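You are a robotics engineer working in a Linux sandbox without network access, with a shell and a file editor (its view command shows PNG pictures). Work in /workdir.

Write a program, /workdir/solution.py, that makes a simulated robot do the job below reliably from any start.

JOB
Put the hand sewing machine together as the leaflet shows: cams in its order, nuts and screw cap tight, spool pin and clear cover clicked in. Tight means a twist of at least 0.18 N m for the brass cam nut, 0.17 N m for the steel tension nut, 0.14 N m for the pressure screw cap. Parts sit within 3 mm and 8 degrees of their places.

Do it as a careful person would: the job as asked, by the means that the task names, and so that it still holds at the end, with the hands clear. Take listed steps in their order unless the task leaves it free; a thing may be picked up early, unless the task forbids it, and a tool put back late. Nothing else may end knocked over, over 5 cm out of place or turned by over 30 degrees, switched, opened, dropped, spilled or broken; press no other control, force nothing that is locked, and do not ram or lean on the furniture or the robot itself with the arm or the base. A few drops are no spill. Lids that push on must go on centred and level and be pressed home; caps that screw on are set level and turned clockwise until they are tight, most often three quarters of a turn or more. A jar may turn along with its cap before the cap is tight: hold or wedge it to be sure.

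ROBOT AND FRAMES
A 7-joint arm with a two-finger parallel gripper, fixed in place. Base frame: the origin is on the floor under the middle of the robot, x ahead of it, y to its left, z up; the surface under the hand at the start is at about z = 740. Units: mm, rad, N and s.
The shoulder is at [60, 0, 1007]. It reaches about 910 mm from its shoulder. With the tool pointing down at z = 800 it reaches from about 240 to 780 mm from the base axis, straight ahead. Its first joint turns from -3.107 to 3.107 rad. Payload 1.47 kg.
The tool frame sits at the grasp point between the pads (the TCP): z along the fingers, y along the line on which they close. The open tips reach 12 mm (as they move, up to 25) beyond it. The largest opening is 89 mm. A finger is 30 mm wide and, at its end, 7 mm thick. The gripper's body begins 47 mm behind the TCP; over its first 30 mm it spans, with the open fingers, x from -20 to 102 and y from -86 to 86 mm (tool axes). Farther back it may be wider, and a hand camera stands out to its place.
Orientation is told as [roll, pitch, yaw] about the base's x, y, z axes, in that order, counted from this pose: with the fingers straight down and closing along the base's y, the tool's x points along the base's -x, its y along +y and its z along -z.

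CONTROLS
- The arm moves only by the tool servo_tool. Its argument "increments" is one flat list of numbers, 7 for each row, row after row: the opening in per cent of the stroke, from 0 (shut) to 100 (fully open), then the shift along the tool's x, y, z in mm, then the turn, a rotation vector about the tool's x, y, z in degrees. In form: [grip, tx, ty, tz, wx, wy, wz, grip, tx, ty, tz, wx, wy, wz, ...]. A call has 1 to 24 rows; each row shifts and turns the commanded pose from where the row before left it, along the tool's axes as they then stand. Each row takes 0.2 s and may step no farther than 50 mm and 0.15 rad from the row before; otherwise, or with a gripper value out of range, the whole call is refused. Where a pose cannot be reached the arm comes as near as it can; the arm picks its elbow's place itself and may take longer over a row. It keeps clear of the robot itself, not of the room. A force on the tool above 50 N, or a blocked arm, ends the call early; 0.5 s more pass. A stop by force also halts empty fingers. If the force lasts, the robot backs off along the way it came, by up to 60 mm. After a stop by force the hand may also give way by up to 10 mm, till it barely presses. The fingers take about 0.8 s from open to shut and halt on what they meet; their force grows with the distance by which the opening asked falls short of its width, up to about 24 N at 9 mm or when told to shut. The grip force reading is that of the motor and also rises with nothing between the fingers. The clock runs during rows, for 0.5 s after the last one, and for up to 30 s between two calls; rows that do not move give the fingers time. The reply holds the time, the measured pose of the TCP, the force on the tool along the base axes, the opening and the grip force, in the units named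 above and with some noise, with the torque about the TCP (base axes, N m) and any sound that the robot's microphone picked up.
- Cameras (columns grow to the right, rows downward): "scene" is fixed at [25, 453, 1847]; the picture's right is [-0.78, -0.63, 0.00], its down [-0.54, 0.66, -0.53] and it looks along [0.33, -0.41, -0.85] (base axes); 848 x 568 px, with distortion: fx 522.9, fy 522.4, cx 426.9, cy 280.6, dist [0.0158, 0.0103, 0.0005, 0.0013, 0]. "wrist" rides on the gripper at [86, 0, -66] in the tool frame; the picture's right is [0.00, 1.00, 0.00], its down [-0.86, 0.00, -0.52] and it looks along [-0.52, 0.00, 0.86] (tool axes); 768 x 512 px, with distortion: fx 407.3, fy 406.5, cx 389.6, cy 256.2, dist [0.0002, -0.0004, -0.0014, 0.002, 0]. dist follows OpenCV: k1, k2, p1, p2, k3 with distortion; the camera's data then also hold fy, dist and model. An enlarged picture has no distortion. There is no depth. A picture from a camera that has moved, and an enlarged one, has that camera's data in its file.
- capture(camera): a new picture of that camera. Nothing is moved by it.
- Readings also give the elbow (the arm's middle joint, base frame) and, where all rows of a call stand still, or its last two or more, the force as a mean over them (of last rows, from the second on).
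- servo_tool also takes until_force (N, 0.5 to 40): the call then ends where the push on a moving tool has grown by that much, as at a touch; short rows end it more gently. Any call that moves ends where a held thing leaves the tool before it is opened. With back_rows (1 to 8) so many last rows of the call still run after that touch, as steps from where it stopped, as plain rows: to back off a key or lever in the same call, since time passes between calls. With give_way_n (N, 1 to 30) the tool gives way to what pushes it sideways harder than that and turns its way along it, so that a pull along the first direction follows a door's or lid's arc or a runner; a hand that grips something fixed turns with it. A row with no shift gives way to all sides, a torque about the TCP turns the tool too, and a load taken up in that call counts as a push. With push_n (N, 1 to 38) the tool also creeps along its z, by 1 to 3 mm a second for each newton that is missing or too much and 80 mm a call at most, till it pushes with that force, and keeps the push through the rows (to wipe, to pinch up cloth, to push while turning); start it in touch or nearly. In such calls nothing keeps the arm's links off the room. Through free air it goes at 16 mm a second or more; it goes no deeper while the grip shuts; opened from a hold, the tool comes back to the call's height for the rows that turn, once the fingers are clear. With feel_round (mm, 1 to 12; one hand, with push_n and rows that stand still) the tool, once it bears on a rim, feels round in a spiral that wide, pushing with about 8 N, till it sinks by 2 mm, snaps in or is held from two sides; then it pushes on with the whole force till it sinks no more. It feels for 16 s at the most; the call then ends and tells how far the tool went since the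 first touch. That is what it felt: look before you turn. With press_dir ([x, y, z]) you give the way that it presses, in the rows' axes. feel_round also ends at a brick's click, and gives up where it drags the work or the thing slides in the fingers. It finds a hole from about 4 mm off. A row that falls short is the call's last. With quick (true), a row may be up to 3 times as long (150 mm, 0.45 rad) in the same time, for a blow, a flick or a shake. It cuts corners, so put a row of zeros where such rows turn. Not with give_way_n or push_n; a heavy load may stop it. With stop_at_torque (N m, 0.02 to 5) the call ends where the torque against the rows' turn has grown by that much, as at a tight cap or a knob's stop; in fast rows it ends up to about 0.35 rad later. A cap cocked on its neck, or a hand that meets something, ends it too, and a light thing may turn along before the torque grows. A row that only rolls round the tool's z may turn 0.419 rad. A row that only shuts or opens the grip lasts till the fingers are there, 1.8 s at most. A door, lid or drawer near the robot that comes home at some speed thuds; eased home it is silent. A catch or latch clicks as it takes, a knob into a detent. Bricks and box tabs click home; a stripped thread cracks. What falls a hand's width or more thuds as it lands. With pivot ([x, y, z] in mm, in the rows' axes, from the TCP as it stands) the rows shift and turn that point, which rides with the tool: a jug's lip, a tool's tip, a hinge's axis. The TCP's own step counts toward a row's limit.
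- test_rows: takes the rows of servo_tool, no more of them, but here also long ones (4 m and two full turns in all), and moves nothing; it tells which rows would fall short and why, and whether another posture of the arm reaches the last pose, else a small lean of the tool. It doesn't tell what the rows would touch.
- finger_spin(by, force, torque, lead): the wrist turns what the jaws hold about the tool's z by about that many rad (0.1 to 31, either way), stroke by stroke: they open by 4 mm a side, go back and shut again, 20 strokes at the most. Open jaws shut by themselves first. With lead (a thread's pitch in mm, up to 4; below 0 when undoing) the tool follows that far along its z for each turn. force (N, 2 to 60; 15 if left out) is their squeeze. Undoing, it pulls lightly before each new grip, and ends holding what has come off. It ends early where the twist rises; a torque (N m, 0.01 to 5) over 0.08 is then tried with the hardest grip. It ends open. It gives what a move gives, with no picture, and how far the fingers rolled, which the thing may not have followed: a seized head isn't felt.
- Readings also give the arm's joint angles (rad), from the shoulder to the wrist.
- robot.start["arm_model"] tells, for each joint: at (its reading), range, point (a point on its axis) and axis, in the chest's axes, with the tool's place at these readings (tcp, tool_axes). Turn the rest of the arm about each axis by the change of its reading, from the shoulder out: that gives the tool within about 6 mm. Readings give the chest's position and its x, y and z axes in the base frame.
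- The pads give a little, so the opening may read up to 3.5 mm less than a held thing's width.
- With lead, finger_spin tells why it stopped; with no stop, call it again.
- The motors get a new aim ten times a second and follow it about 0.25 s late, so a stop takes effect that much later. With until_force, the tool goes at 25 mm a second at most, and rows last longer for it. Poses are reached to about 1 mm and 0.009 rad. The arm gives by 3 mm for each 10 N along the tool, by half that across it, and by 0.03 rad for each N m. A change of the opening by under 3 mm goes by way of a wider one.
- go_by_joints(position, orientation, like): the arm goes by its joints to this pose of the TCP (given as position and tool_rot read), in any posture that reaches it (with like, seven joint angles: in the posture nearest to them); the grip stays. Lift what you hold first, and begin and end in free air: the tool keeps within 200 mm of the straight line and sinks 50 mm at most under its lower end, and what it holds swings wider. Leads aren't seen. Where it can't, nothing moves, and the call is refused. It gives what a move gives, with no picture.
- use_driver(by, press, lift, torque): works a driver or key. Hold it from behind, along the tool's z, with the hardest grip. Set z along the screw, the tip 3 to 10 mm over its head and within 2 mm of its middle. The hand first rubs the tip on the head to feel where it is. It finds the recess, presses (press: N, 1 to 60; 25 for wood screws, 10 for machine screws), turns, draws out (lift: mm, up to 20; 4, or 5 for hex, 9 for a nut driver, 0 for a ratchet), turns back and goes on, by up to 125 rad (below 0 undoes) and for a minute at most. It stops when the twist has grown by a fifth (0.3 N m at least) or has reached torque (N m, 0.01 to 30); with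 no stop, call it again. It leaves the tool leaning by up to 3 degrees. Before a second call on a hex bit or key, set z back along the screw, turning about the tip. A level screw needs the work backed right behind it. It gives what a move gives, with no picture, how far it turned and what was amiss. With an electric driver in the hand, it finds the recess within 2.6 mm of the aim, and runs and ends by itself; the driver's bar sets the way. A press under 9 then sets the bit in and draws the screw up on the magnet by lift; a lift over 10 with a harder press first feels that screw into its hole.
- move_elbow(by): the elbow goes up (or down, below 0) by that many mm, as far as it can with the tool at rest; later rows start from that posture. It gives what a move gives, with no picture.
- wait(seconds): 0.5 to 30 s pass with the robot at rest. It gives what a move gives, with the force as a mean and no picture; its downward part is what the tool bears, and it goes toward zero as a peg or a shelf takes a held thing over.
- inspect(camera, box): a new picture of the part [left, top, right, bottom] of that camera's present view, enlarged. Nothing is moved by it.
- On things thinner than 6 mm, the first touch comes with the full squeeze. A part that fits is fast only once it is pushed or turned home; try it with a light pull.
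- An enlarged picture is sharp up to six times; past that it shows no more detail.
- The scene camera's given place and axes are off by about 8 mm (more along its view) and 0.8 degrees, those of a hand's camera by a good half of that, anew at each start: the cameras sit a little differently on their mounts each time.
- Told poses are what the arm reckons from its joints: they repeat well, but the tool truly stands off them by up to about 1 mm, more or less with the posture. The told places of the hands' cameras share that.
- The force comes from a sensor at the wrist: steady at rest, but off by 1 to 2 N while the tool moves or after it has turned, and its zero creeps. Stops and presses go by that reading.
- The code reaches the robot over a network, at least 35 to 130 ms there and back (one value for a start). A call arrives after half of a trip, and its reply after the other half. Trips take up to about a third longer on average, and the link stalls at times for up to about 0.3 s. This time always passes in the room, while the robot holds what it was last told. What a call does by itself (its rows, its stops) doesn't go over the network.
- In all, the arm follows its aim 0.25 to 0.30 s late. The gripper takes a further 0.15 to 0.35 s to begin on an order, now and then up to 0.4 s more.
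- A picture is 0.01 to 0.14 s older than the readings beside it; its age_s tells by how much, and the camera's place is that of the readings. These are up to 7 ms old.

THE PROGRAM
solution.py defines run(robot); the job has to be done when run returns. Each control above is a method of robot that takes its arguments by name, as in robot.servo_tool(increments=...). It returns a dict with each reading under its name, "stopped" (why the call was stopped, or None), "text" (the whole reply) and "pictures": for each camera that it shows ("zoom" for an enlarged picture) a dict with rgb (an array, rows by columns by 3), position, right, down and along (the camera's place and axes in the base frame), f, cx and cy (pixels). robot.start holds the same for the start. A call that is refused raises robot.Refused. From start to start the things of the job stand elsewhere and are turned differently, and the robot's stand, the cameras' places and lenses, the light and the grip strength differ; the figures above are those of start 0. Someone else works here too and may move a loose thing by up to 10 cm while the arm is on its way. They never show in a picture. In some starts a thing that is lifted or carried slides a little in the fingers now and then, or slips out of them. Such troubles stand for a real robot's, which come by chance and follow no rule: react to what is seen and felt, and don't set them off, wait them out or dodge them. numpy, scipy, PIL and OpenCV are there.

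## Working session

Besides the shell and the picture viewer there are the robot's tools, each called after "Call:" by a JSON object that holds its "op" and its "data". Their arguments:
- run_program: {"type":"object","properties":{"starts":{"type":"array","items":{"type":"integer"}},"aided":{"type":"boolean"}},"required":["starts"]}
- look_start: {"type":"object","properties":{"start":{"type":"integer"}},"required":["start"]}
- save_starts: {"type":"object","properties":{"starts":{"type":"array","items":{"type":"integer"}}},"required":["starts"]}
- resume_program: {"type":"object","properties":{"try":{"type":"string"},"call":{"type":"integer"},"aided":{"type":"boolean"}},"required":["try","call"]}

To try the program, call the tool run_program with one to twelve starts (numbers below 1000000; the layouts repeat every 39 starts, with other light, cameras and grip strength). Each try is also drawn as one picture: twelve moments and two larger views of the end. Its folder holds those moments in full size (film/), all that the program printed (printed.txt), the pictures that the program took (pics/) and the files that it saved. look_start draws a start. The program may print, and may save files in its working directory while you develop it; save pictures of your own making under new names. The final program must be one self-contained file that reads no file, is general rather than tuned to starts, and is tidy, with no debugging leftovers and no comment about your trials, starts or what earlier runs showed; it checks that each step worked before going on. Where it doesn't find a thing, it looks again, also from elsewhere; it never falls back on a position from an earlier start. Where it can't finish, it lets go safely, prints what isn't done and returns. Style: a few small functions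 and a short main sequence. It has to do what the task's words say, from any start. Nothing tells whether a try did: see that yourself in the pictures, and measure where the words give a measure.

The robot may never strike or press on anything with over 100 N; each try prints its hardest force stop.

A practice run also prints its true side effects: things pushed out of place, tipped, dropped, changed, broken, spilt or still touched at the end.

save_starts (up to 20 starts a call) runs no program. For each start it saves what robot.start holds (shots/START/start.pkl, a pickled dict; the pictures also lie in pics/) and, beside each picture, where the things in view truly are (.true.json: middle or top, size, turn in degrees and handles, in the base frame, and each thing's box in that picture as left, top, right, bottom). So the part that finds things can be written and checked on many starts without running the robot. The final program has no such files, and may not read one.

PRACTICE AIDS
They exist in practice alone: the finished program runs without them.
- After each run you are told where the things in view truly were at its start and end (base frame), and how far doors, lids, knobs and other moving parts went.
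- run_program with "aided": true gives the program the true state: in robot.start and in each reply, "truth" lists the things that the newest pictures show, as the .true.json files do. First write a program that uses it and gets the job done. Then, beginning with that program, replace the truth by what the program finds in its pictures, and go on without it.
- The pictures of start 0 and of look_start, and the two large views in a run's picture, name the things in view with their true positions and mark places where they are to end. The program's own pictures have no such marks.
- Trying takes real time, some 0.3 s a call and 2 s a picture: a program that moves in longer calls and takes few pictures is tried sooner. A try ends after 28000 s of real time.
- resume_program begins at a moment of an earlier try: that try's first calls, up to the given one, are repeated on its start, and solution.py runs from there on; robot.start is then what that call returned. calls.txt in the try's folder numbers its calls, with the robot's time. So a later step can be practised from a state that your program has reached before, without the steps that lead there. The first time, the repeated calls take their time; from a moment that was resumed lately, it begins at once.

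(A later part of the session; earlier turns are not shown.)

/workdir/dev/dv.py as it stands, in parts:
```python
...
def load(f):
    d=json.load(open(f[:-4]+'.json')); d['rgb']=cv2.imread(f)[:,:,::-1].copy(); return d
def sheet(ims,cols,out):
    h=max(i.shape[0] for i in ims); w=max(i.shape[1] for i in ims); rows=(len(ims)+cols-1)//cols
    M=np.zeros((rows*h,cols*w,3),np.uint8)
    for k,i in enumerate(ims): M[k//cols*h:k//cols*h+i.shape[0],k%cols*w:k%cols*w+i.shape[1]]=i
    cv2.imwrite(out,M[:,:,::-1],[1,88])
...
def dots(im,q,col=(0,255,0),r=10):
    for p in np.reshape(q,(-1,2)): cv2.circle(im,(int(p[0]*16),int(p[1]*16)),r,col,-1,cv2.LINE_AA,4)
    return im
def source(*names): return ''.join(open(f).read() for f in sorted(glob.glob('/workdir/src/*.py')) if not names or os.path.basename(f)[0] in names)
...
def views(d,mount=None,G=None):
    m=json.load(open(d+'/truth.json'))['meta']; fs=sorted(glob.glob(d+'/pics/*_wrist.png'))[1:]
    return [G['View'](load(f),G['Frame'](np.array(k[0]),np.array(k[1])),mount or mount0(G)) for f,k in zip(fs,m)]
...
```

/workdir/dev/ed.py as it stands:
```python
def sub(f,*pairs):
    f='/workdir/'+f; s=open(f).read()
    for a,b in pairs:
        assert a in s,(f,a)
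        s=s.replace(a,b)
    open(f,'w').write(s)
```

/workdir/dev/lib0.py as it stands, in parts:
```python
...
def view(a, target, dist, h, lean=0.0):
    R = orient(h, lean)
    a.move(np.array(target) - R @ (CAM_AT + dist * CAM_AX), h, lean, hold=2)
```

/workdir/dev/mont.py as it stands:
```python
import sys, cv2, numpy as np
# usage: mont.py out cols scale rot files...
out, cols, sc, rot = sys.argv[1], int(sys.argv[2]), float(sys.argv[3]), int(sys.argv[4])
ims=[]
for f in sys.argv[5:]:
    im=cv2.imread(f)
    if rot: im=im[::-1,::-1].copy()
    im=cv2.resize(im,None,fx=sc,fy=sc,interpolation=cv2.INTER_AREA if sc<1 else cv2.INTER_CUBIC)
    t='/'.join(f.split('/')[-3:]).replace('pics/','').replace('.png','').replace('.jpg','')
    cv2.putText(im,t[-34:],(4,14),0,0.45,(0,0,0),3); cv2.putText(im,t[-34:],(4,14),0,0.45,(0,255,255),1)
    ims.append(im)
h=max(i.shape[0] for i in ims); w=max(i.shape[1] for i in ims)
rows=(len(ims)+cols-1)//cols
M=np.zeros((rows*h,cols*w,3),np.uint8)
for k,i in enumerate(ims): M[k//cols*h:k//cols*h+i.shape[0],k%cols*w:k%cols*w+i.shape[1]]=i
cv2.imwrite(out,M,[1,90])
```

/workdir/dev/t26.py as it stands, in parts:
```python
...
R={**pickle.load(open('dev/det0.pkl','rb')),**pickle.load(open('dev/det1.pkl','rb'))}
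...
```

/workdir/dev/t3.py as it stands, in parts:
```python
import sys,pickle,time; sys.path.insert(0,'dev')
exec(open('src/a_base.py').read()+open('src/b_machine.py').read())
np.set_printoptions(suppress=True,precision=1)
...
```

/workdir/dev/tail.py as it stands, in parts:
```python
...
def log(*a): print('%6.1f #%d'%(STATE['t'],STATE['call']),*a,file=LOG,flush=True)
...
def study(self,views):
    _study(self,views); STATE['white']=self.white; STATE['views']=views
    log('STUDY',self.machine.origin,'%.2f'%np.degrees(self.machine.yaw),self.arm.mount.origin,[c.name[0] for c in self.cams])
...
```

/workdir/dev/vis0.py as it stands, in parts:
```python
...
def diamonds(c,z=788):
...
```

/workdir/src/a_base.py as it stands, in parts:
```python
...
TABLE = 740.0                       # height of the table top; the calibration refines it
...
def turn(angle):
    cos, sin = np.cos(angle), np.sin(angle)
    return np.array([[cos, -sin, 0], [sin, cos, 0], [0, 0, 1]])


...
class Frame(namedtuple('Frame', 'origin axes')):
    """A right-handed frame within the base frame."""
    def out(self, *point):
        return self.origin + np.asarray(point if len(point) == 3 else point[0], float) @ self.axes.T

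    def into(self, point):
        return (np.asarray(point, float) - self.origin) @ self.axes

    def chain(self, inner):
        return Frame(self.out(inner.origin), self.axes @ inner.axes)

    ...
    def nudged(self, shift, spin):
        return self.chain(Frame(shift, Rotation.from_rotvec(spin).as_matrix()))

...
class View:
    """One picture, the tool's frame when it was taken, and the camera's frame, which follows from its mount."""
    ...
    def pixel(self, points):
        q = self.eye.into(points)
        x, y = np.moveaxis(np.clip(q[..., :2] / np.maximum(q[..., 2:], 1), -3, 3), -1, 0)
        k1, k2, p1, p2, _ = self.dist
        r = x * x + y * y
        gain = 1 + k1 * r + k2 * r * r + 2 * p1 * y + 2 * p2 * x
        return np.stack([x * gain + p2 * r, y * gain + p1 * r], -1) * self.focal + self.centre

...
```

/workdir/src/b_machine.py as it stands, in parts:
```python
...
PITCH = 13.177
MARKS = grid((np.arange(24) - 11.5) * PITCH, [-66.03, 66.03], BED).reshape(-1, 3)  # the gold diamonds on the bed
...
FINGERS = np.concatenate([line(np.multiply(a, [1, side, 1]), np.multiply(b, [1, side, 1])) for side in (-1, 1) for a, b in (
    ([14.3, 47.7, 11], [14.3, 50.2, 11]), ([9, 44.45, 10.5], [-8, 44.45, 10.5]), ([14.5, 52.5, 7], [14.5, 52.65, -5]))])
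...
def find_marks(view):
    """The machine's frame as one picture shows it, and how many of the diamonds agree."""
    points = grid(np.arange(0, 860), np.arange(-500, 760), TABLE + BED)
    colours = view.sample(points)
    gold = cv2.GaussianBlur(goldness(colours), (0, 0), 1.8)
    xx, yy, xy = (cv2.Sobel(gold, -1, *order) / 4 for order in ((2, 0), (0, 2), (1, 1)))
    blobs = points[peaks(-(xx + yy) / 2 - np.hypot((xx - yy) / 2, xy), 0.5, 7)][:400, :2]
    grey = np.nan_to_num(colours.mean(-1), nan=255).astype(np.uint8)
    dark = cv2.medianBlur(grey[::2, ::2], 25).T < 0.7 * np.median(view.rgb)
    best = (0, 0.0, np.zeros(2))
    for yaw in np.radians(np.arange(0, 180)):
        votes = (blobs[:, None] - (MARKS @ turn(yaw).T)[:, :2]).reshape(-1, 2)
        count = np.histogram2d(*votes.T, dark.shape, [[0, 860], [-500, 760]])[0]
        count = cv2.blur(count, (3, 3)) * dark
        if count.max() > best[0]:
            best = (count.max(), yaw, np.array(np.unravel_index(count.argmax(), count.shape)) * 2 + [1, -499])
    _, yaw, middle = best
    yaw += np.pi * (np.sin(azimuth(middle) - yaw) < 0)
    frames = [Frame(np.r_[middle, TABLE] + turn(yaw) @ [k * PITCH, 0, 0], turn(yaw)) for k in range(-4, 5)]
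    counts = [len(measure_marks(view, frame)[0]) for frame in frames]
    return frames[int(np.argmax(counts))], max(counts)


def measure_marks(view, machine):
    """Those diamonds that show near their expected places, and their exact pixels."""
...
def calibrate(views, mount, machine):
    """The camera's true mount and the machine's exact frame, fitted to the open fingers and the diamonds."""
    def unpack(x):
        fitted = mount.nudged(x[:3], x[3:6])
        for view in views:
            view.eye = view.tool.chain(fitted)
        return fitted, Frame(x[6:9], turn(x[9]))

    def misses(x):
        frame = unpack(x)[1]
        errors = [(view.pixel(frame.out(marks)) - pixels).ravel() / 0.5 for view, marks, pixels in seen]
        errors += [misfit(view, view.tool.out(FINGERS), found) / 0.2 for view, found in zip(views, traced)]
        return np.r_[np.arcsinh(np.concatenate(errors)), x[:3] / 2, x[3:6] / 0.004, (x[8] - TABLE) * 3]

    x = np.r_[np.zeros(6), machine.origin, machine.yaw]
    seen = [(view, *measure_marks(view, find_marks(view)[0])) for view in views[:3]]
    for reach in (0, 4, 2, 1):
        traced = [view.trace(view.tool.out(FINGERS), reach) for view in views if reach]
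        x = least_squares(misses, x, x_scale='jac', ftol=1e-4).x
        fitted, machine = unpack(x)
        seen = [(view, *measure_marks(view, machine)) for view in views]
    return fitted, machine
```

View /workdir/v/a.jpg

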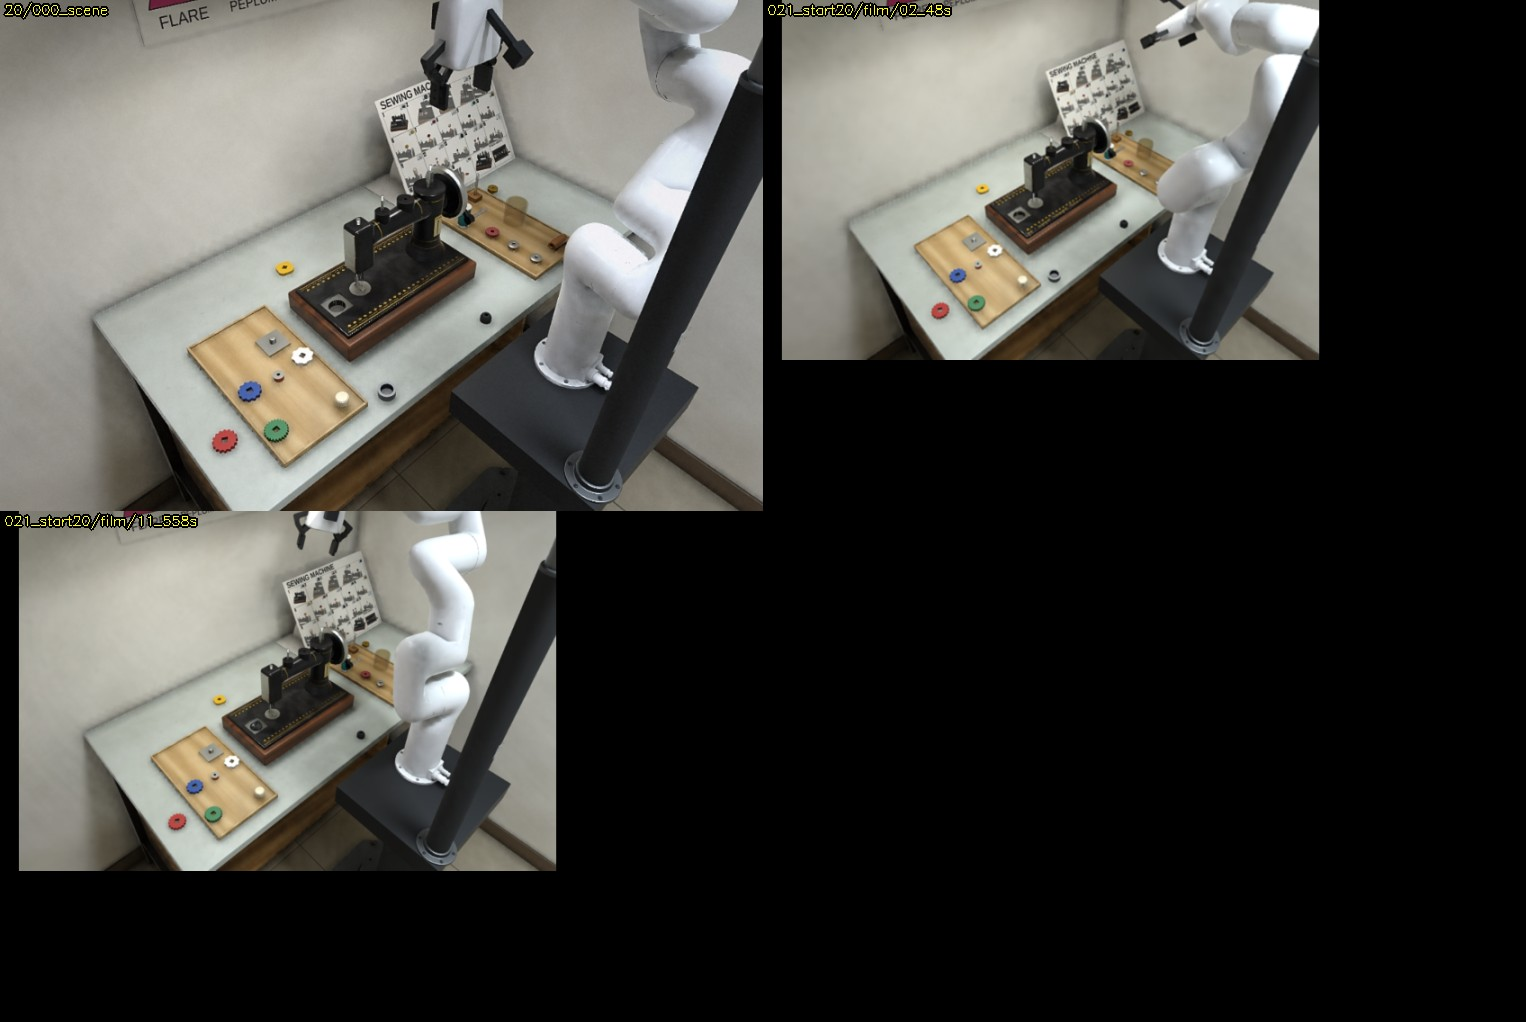

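```bash
cd /workdir && python3 dev/mont.py v/a.jpg 5 0.36 0 $(for s in 0 1 2 3 4 5 6 7 8 9 10 11 12 13 14 15 17 18 19 21 22 23 24 25 26; do echo shots/$s/pics/000_scene.png; done); sed -n '74,77p' runs/021_start20/calls.txt | cut -c1-400
```

```text
74 96.1 s inspect
75 100.0 s go_by_joints
76 102.0 s go_by_joints
77 104.5 s go_by_joints
```

View /workdir/v/a.jpg

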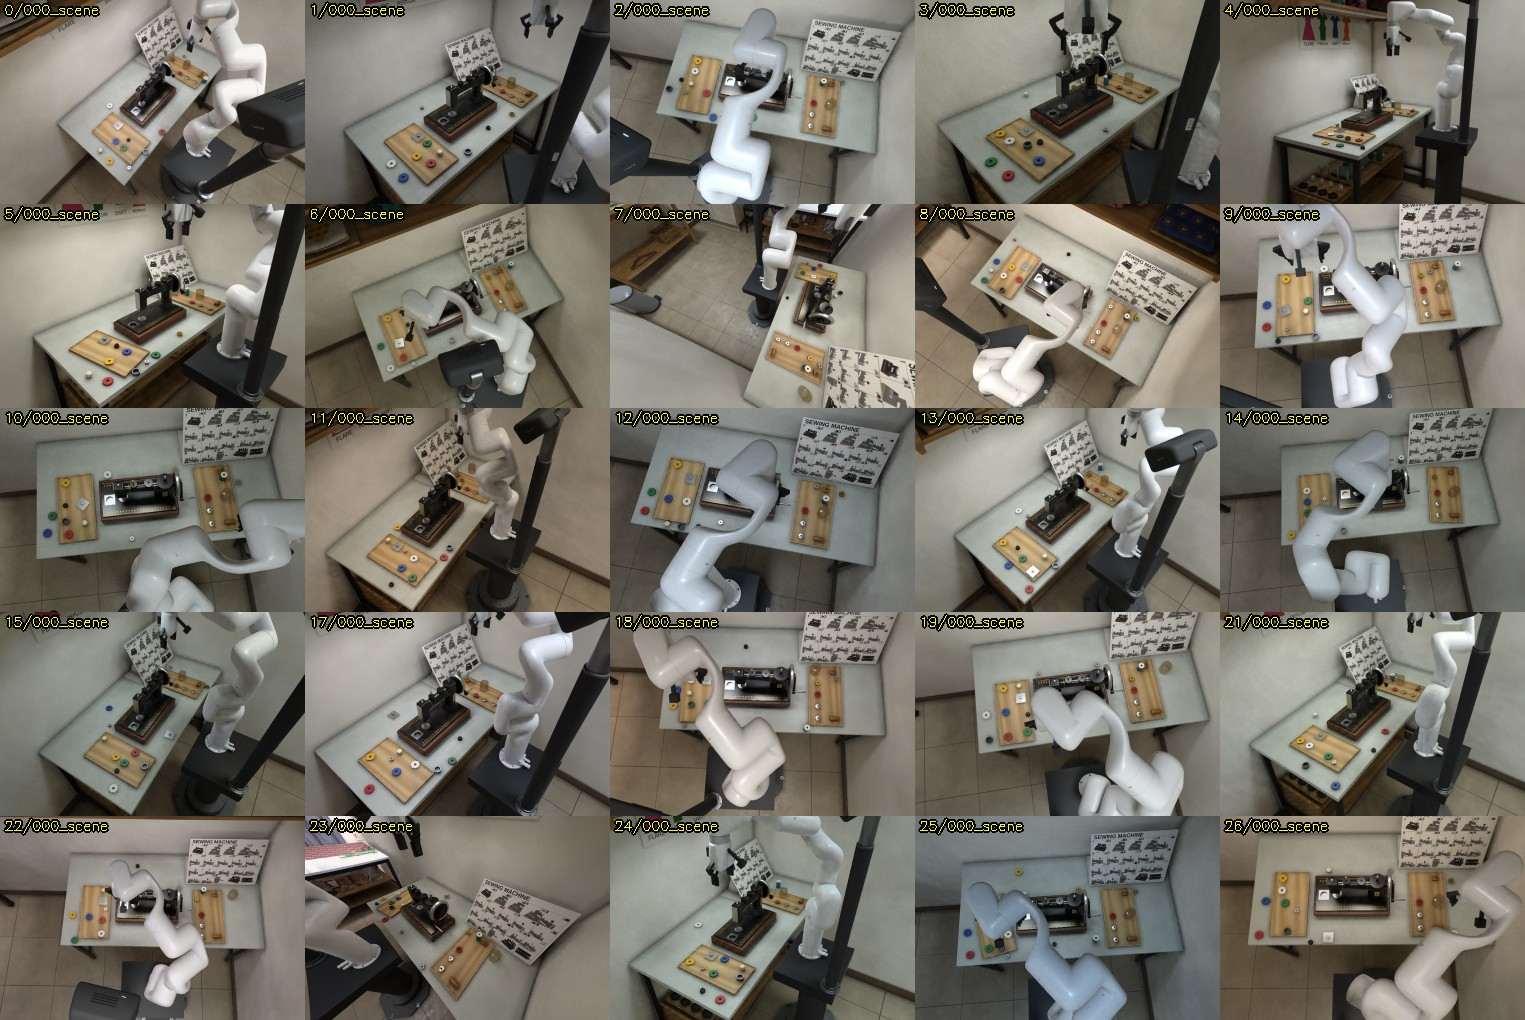

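```bash
cd /workdir && cat > dev/t36.py <<'EOF'
from t26 import *
ims=[]
for s in (4,6,8,11):
    d=[k for k in R if k.endswith('start%d'%s)][0]; M=Frame(*R[d][0])
    st=pickle.load(open(f'shots/{s}/start.pkl','rb')); pic=st['pictures']['scene']
    eye=Frame(np.array(pic['position']),np.transpose([pic['right'],pic['down'],pic['along']])); print(s,M.into(eye.origin))
    v=View(pic,eye,Frame(np.zeros(3),np.eye(3))); im=(255*(v.rgb/255.)**0.6).astype(np.uint8)
    for (y,z),c in zip(eval(sys.argv[1]),((255,0,0),(0,255,0),(0,0,255),(255,255,0))):
        p=M.out(np.array([[u,y,z] for u in range(-700,701,50)],float)); p=p[eye.into(p)[:,2]>100]
        dots(im,np.clip(v.pixel(p),-2000,2000),c,24)
    ims.append(im[:380])
sheet(ims,2,'v/a.jpg')
EOF
python3 dev/t36.py "[(150,760),(350,760),(330,0)]"
```

```text
4 [-1570.04  -913.71   547.33]
6 [-194.33 -541.32 1584.15]
8 [ 365.06 -506.5  1567.82]
11 [-854.3  -701.91 1219.09]
```

View /workdir/v/a.jpg

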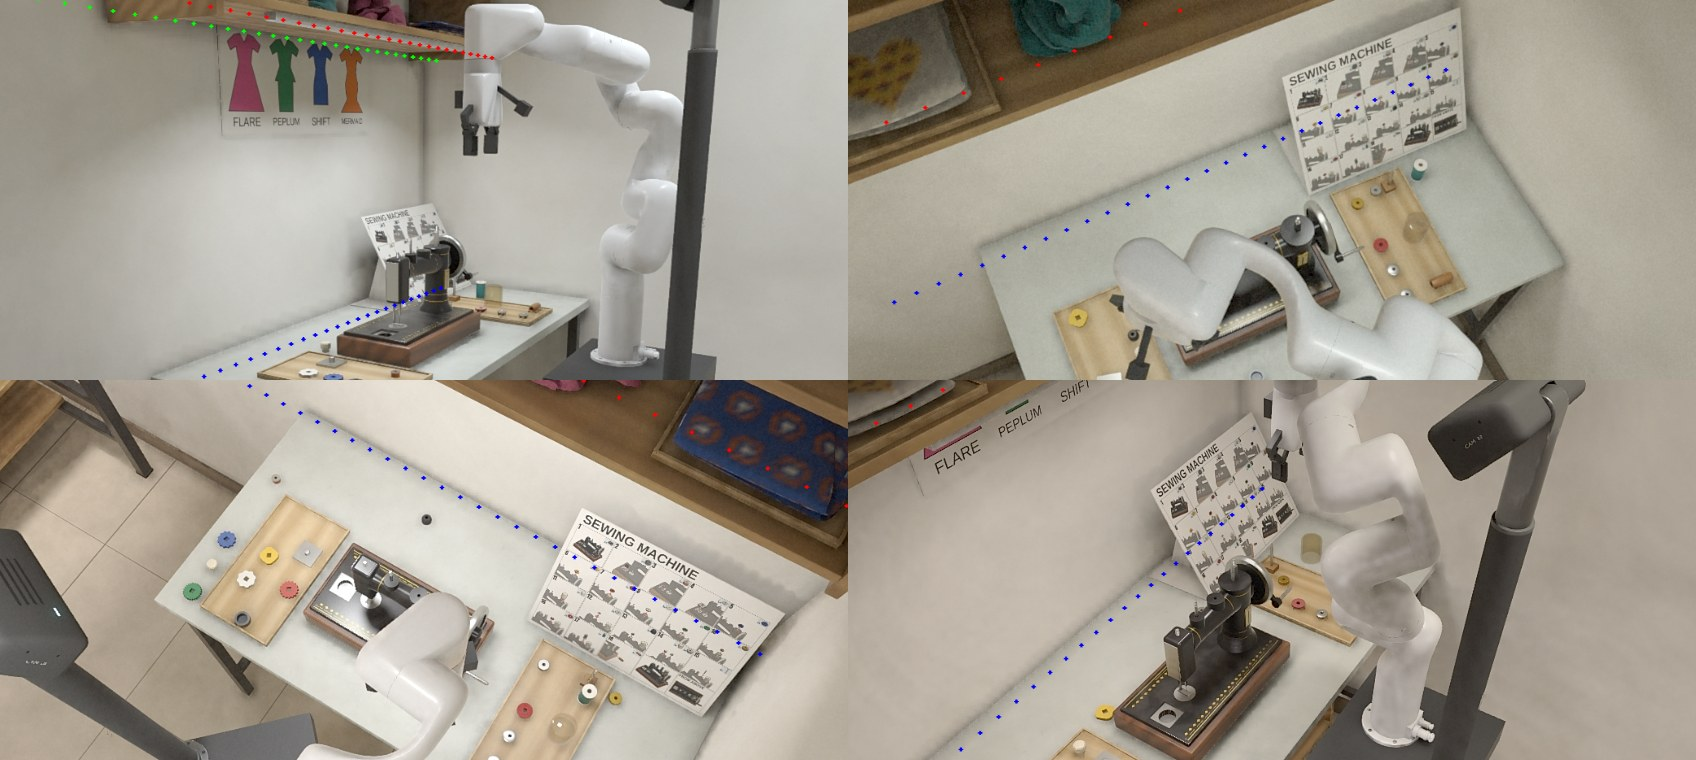

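```bash
cd /workdir && python3 dev/t36.py "[(45,735),(350,735),(45,755)]" >/dev/null
```

```text
(no output)
```

View /workdir/v/a.jpg

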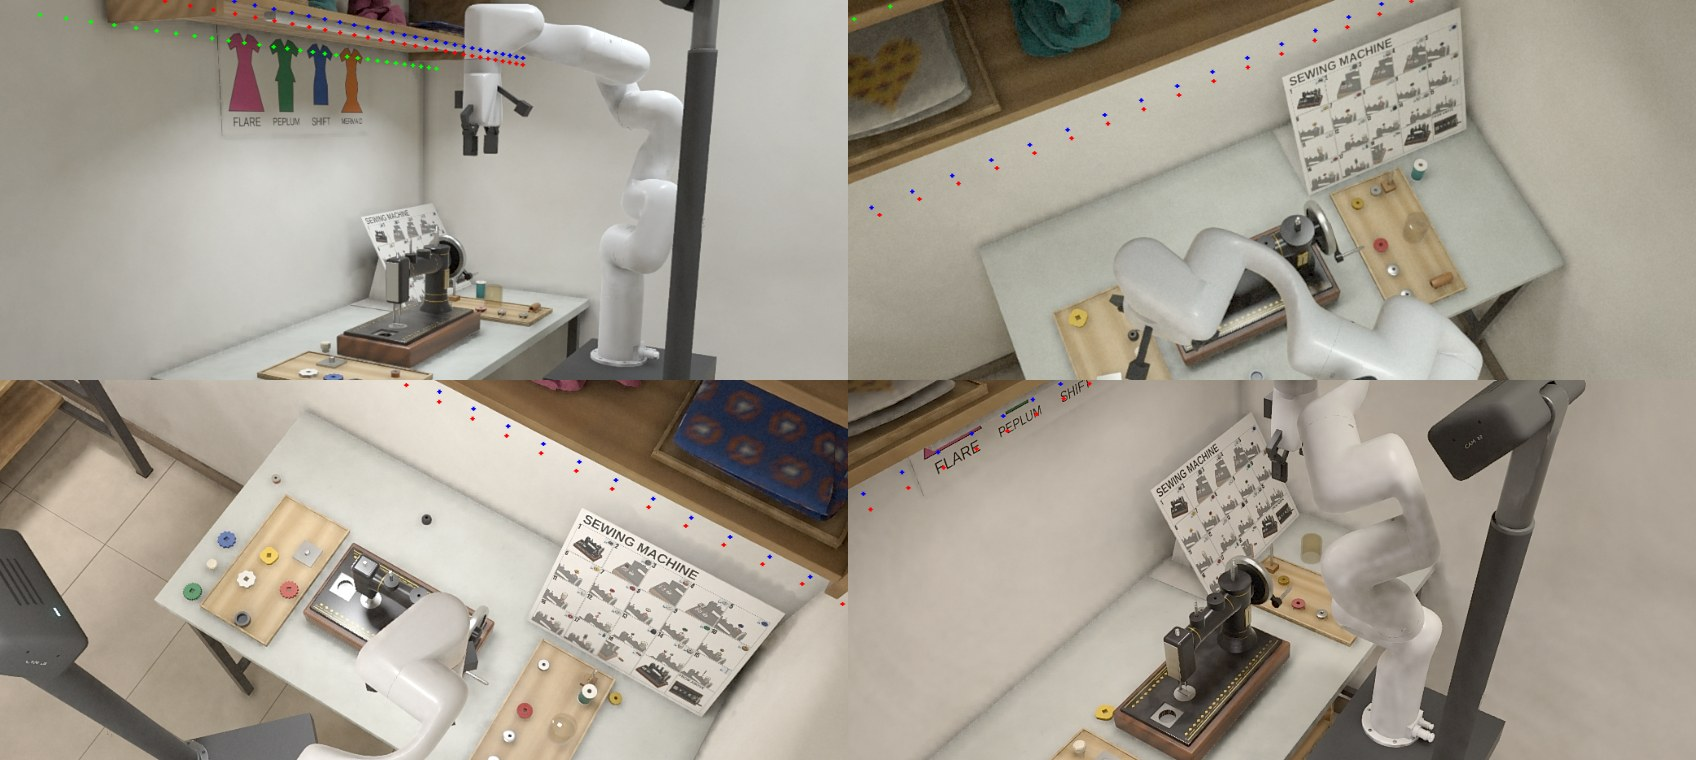

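```bash
cd /workdir && grep -l 'hardest press' runs/*/log.txt; cat > dev/t37.py <<'EOF'
from dv import *
exec(source('a','b','c'))
def run_views(d):
    S=pickle.load(open(d+'/study.pkl','rb')); fs=sorted(glob.glob(d+'/pics/*_wrist.png'),key=lambda f:int(os.path.basename(f).split('_')[0]))
    st=load(fs[0]); n=len([l for l in open(d+'/calls.txt').readlines()[:int([l for l in open(d+'/log.txt') if 'STUDY' in l][0].split('#')[1].split()[0])] if 'capture' in l])
    fs=fs[1:n+1][-11:-1]; p=load(fs[0]); T=Frame(*S['tools'][0])
    mount=Frame(T.into(p['position']),T.axes.T@Rotation.from_matrix(np.transpose([p['right'],p['down'],p['along']])).as_matrix())
    return [View(load(f),Frame(*t),mount) for f,t in zip(fs,S['tools'])],mount
if __name__=='__main__':
    V,mount=run_views(sys.argv[1]); print(mount.origin)
    for v in V[:3]:
        f,c=find_marks(v); print(f.origin,np.degrees(f.yaw),c,[len(measure_marks(v,f.nudged([k*PITCH,0,0],np.zeros(3)))[0]) for k in range(-3,4)])
    m,M=calibrate(V,mount,find_marks(V[0])[0]); print(m.origin,M.origin,[len(measure_marks(v,M)[0]) for v in V])
    ims=[]
    for v in V[:3]:
        im=v.rgb.copy(); dots(im,v.pixel(M.out(MARKS)),(255,0,0),20); dots(im,v.pixel(v.tool.out(FINGERS[:,0])),(0,255,0),10); ims.append(im)
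    sheet(ims,2,'v/a.jpg')
EOF
python3 dev/t37.py runs/021_start3
```

```text
runs/021_start20/log.txt
[ 86.84   0.88 -66.2 ]
[437.68 402.32 740.  ] -45.000000000000014 47 [41, 43, 45, 47, 46, 44, 42]
[430.32 391.68 740.  ] -45.000000000000014 41 [35, 37, 39, 41, 41, 41, 41]
[429. 413. 740.] -45.000000000000014 45 [42, 43, 44, 45, 43, 41, 39]
[ 88.17  -2.   -75.8 ] [425.81 402.45 740.31] [47, 48, 48, 22, 24, 21, 17, 24, 17, 0]
```

View /workdir/v/a.jpg

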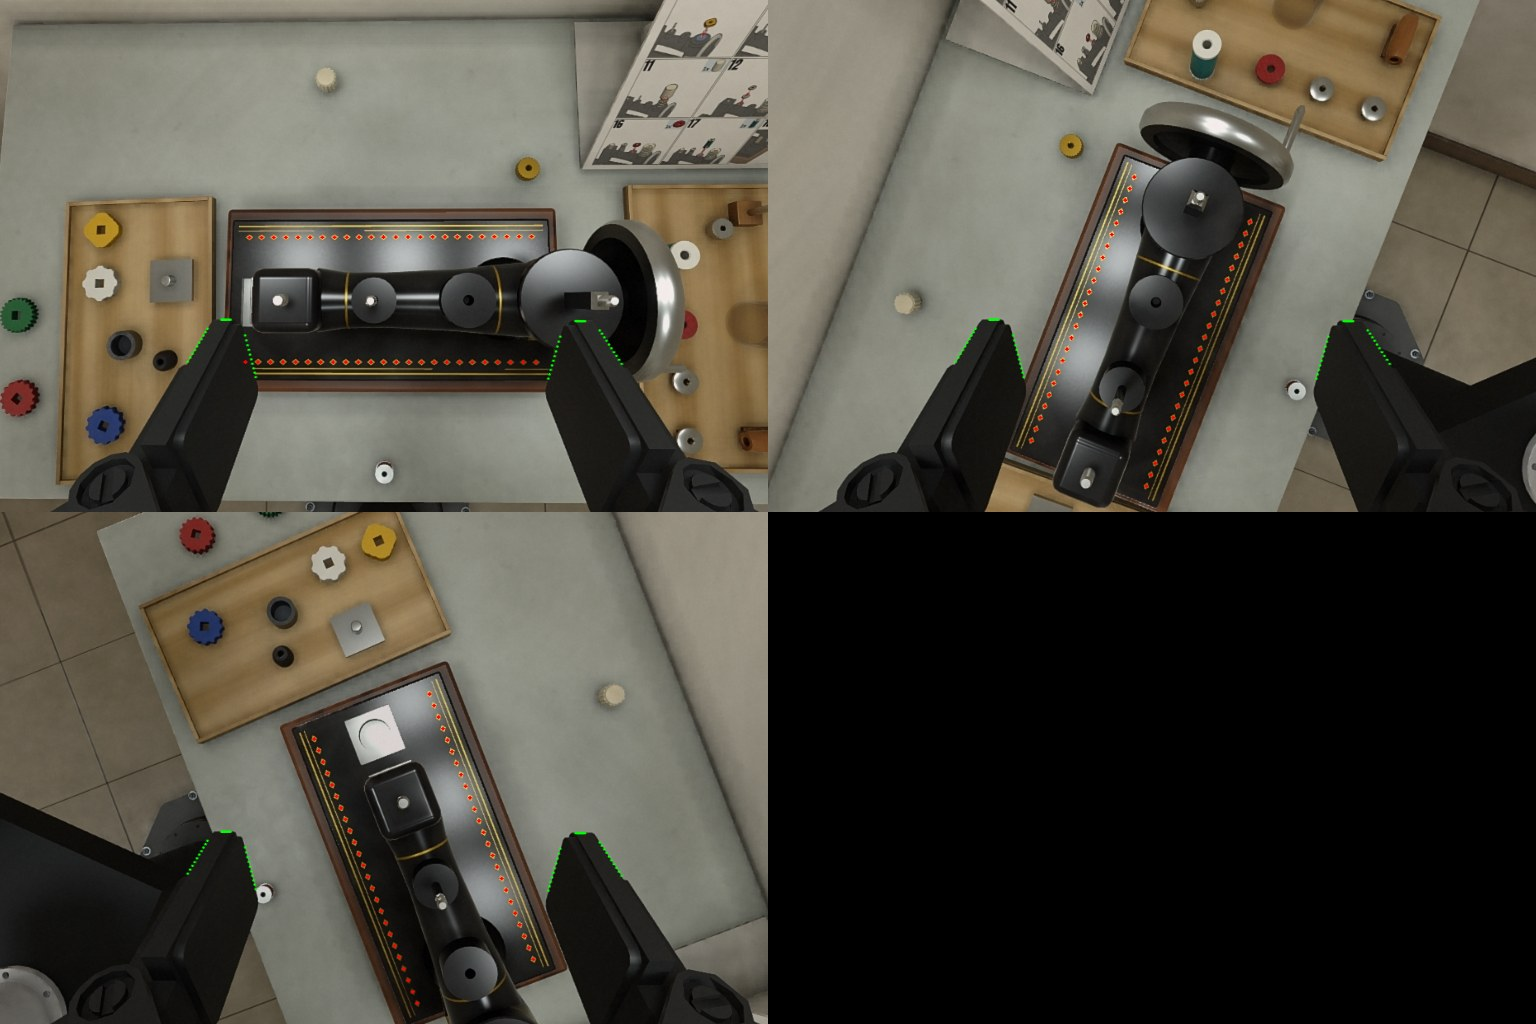

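```bash
cd /workdir && python3 - <<'EOF'
import sys; sys.path.insert(0,'dev')
from ed import sub
sub('src/b_machine.py',
('''    frames = [Frame(np.r_[middle, TABLE] + turn(yaw) @ [k * PITCH, 0, 0], turn(yaw)) for k in range(-4, 5)]
''','''    x = np.r_[middle, TABLE, yaw]
    for _ in range(2):
        marks, pixels = measure_marks(view, Frame(x[:3], turn(x[3])))
        if len(marks) > 5:
            x = least_squares(lambda x: np.arcsinh(view.pixel(Frame(x[:3], turn(x[3])).out(marks)) - pixels).ravel(), x).x
    frames = [Frame(x[:3] + turn(x[3]) @ [k * PITCH, 0, 0], turn(x[3])) for k in range(-4, 5)]
'''),
('''    """The camera's true mount and the machine's exact frame, fitted to the open fingers and the diamonds."""''',
'''    """The camera's true mount and the machine's exact frame, fitted to the open fingers and the diamonds; and their error."""'''),
('''        x = least_squares(misses, x, x_scale='jac', ftol=1e-4).x
''','''        x = least_squares(misses, x, x_scale='jac', ftol=1e-4).x
        error = np.abs(misses(x)).mean()
'''),
('    return fitted, machine\n','    return fitted, machine, error\n'))
EOF
cat > dev/t38.py <<'EOF'
from t37 import *
import t37
jobs=[(d,)+run_views(d) for d in sorted(glob.glob('runs/021_*'))]
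for d in pickle.load(open('dev/cal1.pkl','rb')):
    V=views(d,None,globals())[:10]; p=load(sorted(glob.glob(d+'/pics/*_wrist.png'))[1]); T=V[0].tool
    m=Frame(T.into(p['position']),T.axes.T@Rotation.from_matrix(np.transpose([p['right'],p['down'],p['along']])).as_matrix())
    for v in V: v.eye=v.tool.chain(m)
    jobs.append((d,V,m))
for d,V,mount in jobs[int(sys.argv[1])::2]:
    out=[]
    for v in V[:3]:
        f,c=find_marks(v); out.append([len(measure_marks(v,f.nudged([k*PITCH,0,0],np.zeros(3)))[0]) for k in range(-1,2)])
    f0=find_marks(V[0])[0]; m,M,e=calibrate(V,mount,f0); n=[len(measure_marks(v,M)[0]) for v in V]
    _f=t37.find_marks
    for v in V: v.eye=v.tool.chain(mount)
    t37.find_marks=lambda v:(_f(v)[0].nudged([PITCH*(v is V[1]),0,0],np.zeros(3)),0)
    m2,M2,e2=calibrate(V,mount,f0); t37.find_marks=_f
    print(d[5:],out,m.origin.round(1),'%.2f'%e,sum(n),'| forced: %.2f'%e2,sum(len(measure_marks(v,M2)[0]) for v in V),(M2.origin-M.origin).round(1),flush=True)
EOF
export OMP_NUM_THREADS=1 && (python3 dev/t38.py 0 > /tmp/a0 2>&1 & python3 dev/t38.py 1 > /tmp/a1 2>&1; wait; cat /tmp/a0 /tmp/a1)
```

```text
021_start0 [[46, 48, 46], [46, 48, 46], [46, 47, 45]] [ 89.7   3.7 -65.3] 0.46 274 | forced: 0.47 274 [-0. -0. -0.]
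021_start20 [[46, 48, 46], [46, 48, 46], [46, 48, 46]] [ 84.1  -2.7 -64.5] 0.36 266 | forced: 0.36 266 [-0.  0.  0.]
014_start0 [[46, 48, 46], [46, 48, 46], [46, 48, 46]] [ 89.7   3.8 -65.3] 0.51 320 | forced: 0.50 320 [0. 0. 0.]
014_start10 [[22, 24, 24], [46, 48, 46], [46, 48, 46]] [ 91.8  -2.4 -66.1] 0.46 307 | forced: 0.66 162 [ -2.1 -11.7  -2. ]
014_start2 [[39, 40, 38], [46, 48, 46], [46, 48, 46]] [ 84.4  -2.  -59.8] 0.40 300 | forced: 0.40 300 [-0.  0.  0.]
014_start4 [[26, 27, 27], [45, 46, 44], [46, 48, 46]] [ 96.3   0.9 -54.8] 0.41 115 | forced: 0.48 119 [ 0.6  0.2 -0.2]
014_start6 [[38, 40, 39], [46, 48, 46], [46, 48, 46]] [ 84.7  -1.5 -60.3] 0.38 329 | forced: 0.38 329 [ 0. -0.  0.]
014_start8 [[23, 24, 23], [46, 48, 46], [46, 48, 46]] [ 92.   -6.  -64.9] 0.58 298 | forced: 0.58 298 [-0.  0.  0.]
015_start13 [[46, 48, 46], [46, 48, 46], [46, 48, 46]] [ 85.   -1.7 -64.5] 0.44 324 | forced: 0.43 324 [-0.  0. -0.]
015_start21 [[46, 48, 46], [46, 48, 46], [46, 48, 46]] [ 86.5   1.1 -60.7] 0.53 310 | forced: 0.53 310 [-0. -0. -0.]
015_start27 [[46, 48, 46], [46, 48, 46], [46, 48, 46]] [ 82.5   0.  -63.6] 0.40 316 | forced: 0.40 316 [ 0.  0. -0.]
015_start35 [[35, 36, 34], [46, 48, 46], [46, 48, 46]] [ 88.2  -0.  -59.5] 0.43 298 | forced: 0.83 191 [-8.7 -7.8 -0. ]
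016_start24 [[39, 40, 38], [46, 48, 46], [46, 48, 46]] [ 83.7   2.3 -61.9] 0.42 310 | forced: 0.75 184 [-8.5 -7.  -0.4]
021_start10 [[46, 48, 46], [46, 48, 46], [46, 48, 46]] [ 91.8  -2.4 -66.1] 0.44 300 | forced: 0.51 140 [ -2.2 -11.9   0.1]
021_start3 [[45, 47, 46], [46, 48, 46], [46, 48, 46]] [ 88.2  -2.  -75.8] 0.41 268 | forced: 0.41 268 [ 0. -0. -0.]
014_start1 [[23, 24, 23], [46, 48, 46], [46, 48, 46]] [ 84.9   1.8 -70.2] 0.41 279 | forced: 0.52 112 [ -1.7 -12.5   0.9]
014_start11 [[43, 45, 43], [46, 48, 46], [46, 48, 46]] [ 88.8   3.3 -67.5] 0.51 299 | forced: 0.51 299 [ 0. -0.  0.]
014_start3 [[24, 25, 23], [45, 47, 46], [46, 48, 46]] [ 88.1  -2.2 -75.9] 0.48 290 | forced: 0.57 141 [ -2.1 -12.2   1.4]
014_start5 [[46, 48, 46], [46, 48, 46], [46, 48, 46]] [ 82.5   0.1 -59.4] 0.57 320 | forced: 0.79 224 [-1.9 -1.8  1.1]bash:  6192 Killed                     python3 dev/t38.py 1 > /tmp/a1 2>&1
```

```bash
cd /workdir && free -g | head -2; cat > dev/t39.py <<'EOF'
from t37 import *
C=pickle.load(open('dev/cal1.pkl','rb')); d='runs/014_start4'; print(C[d][0][0],C[d][1][0])
V=views(d,None,globals())[:10]; p=load(sorted(glob.glob(d+'/pics/*_wrist.png'))[1]); T=V[0].tool
m=Frame(T.into(p['position']),T.axes.T@Rotation.from_matrix(np.transpose([p['right'],p['down'],p['along']])).as_matrix())
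for v in V: v.eye=v.tool.chain(m)
for v in V[:3]: f,c=find_marks(v); print(f.origin,c)
m,M,e=calibrate(V,m,find_marks(V[0])[0]); print(m.origin,M.origin,[len(measure_marks(v,M)[0]) for v in V])
EOF
python3 dev/t39.py
```

```text
               total        used        free      shared  buff/cache   available
Mem:               3           0           3           0           0           3
[ 82.48  -3.15 -66.56] [535.09 133.61 740.17]
[536.86 179.14 740.22] 27
[539.52 135.89 742.  ] 46
[534.88 139.27 741.28] 48
[ 96.33   0.92 -54.83] [555.67 179.25 739.88] [27, 40, 0, 0, 14, 24, 2, 0, 4, 4]
```

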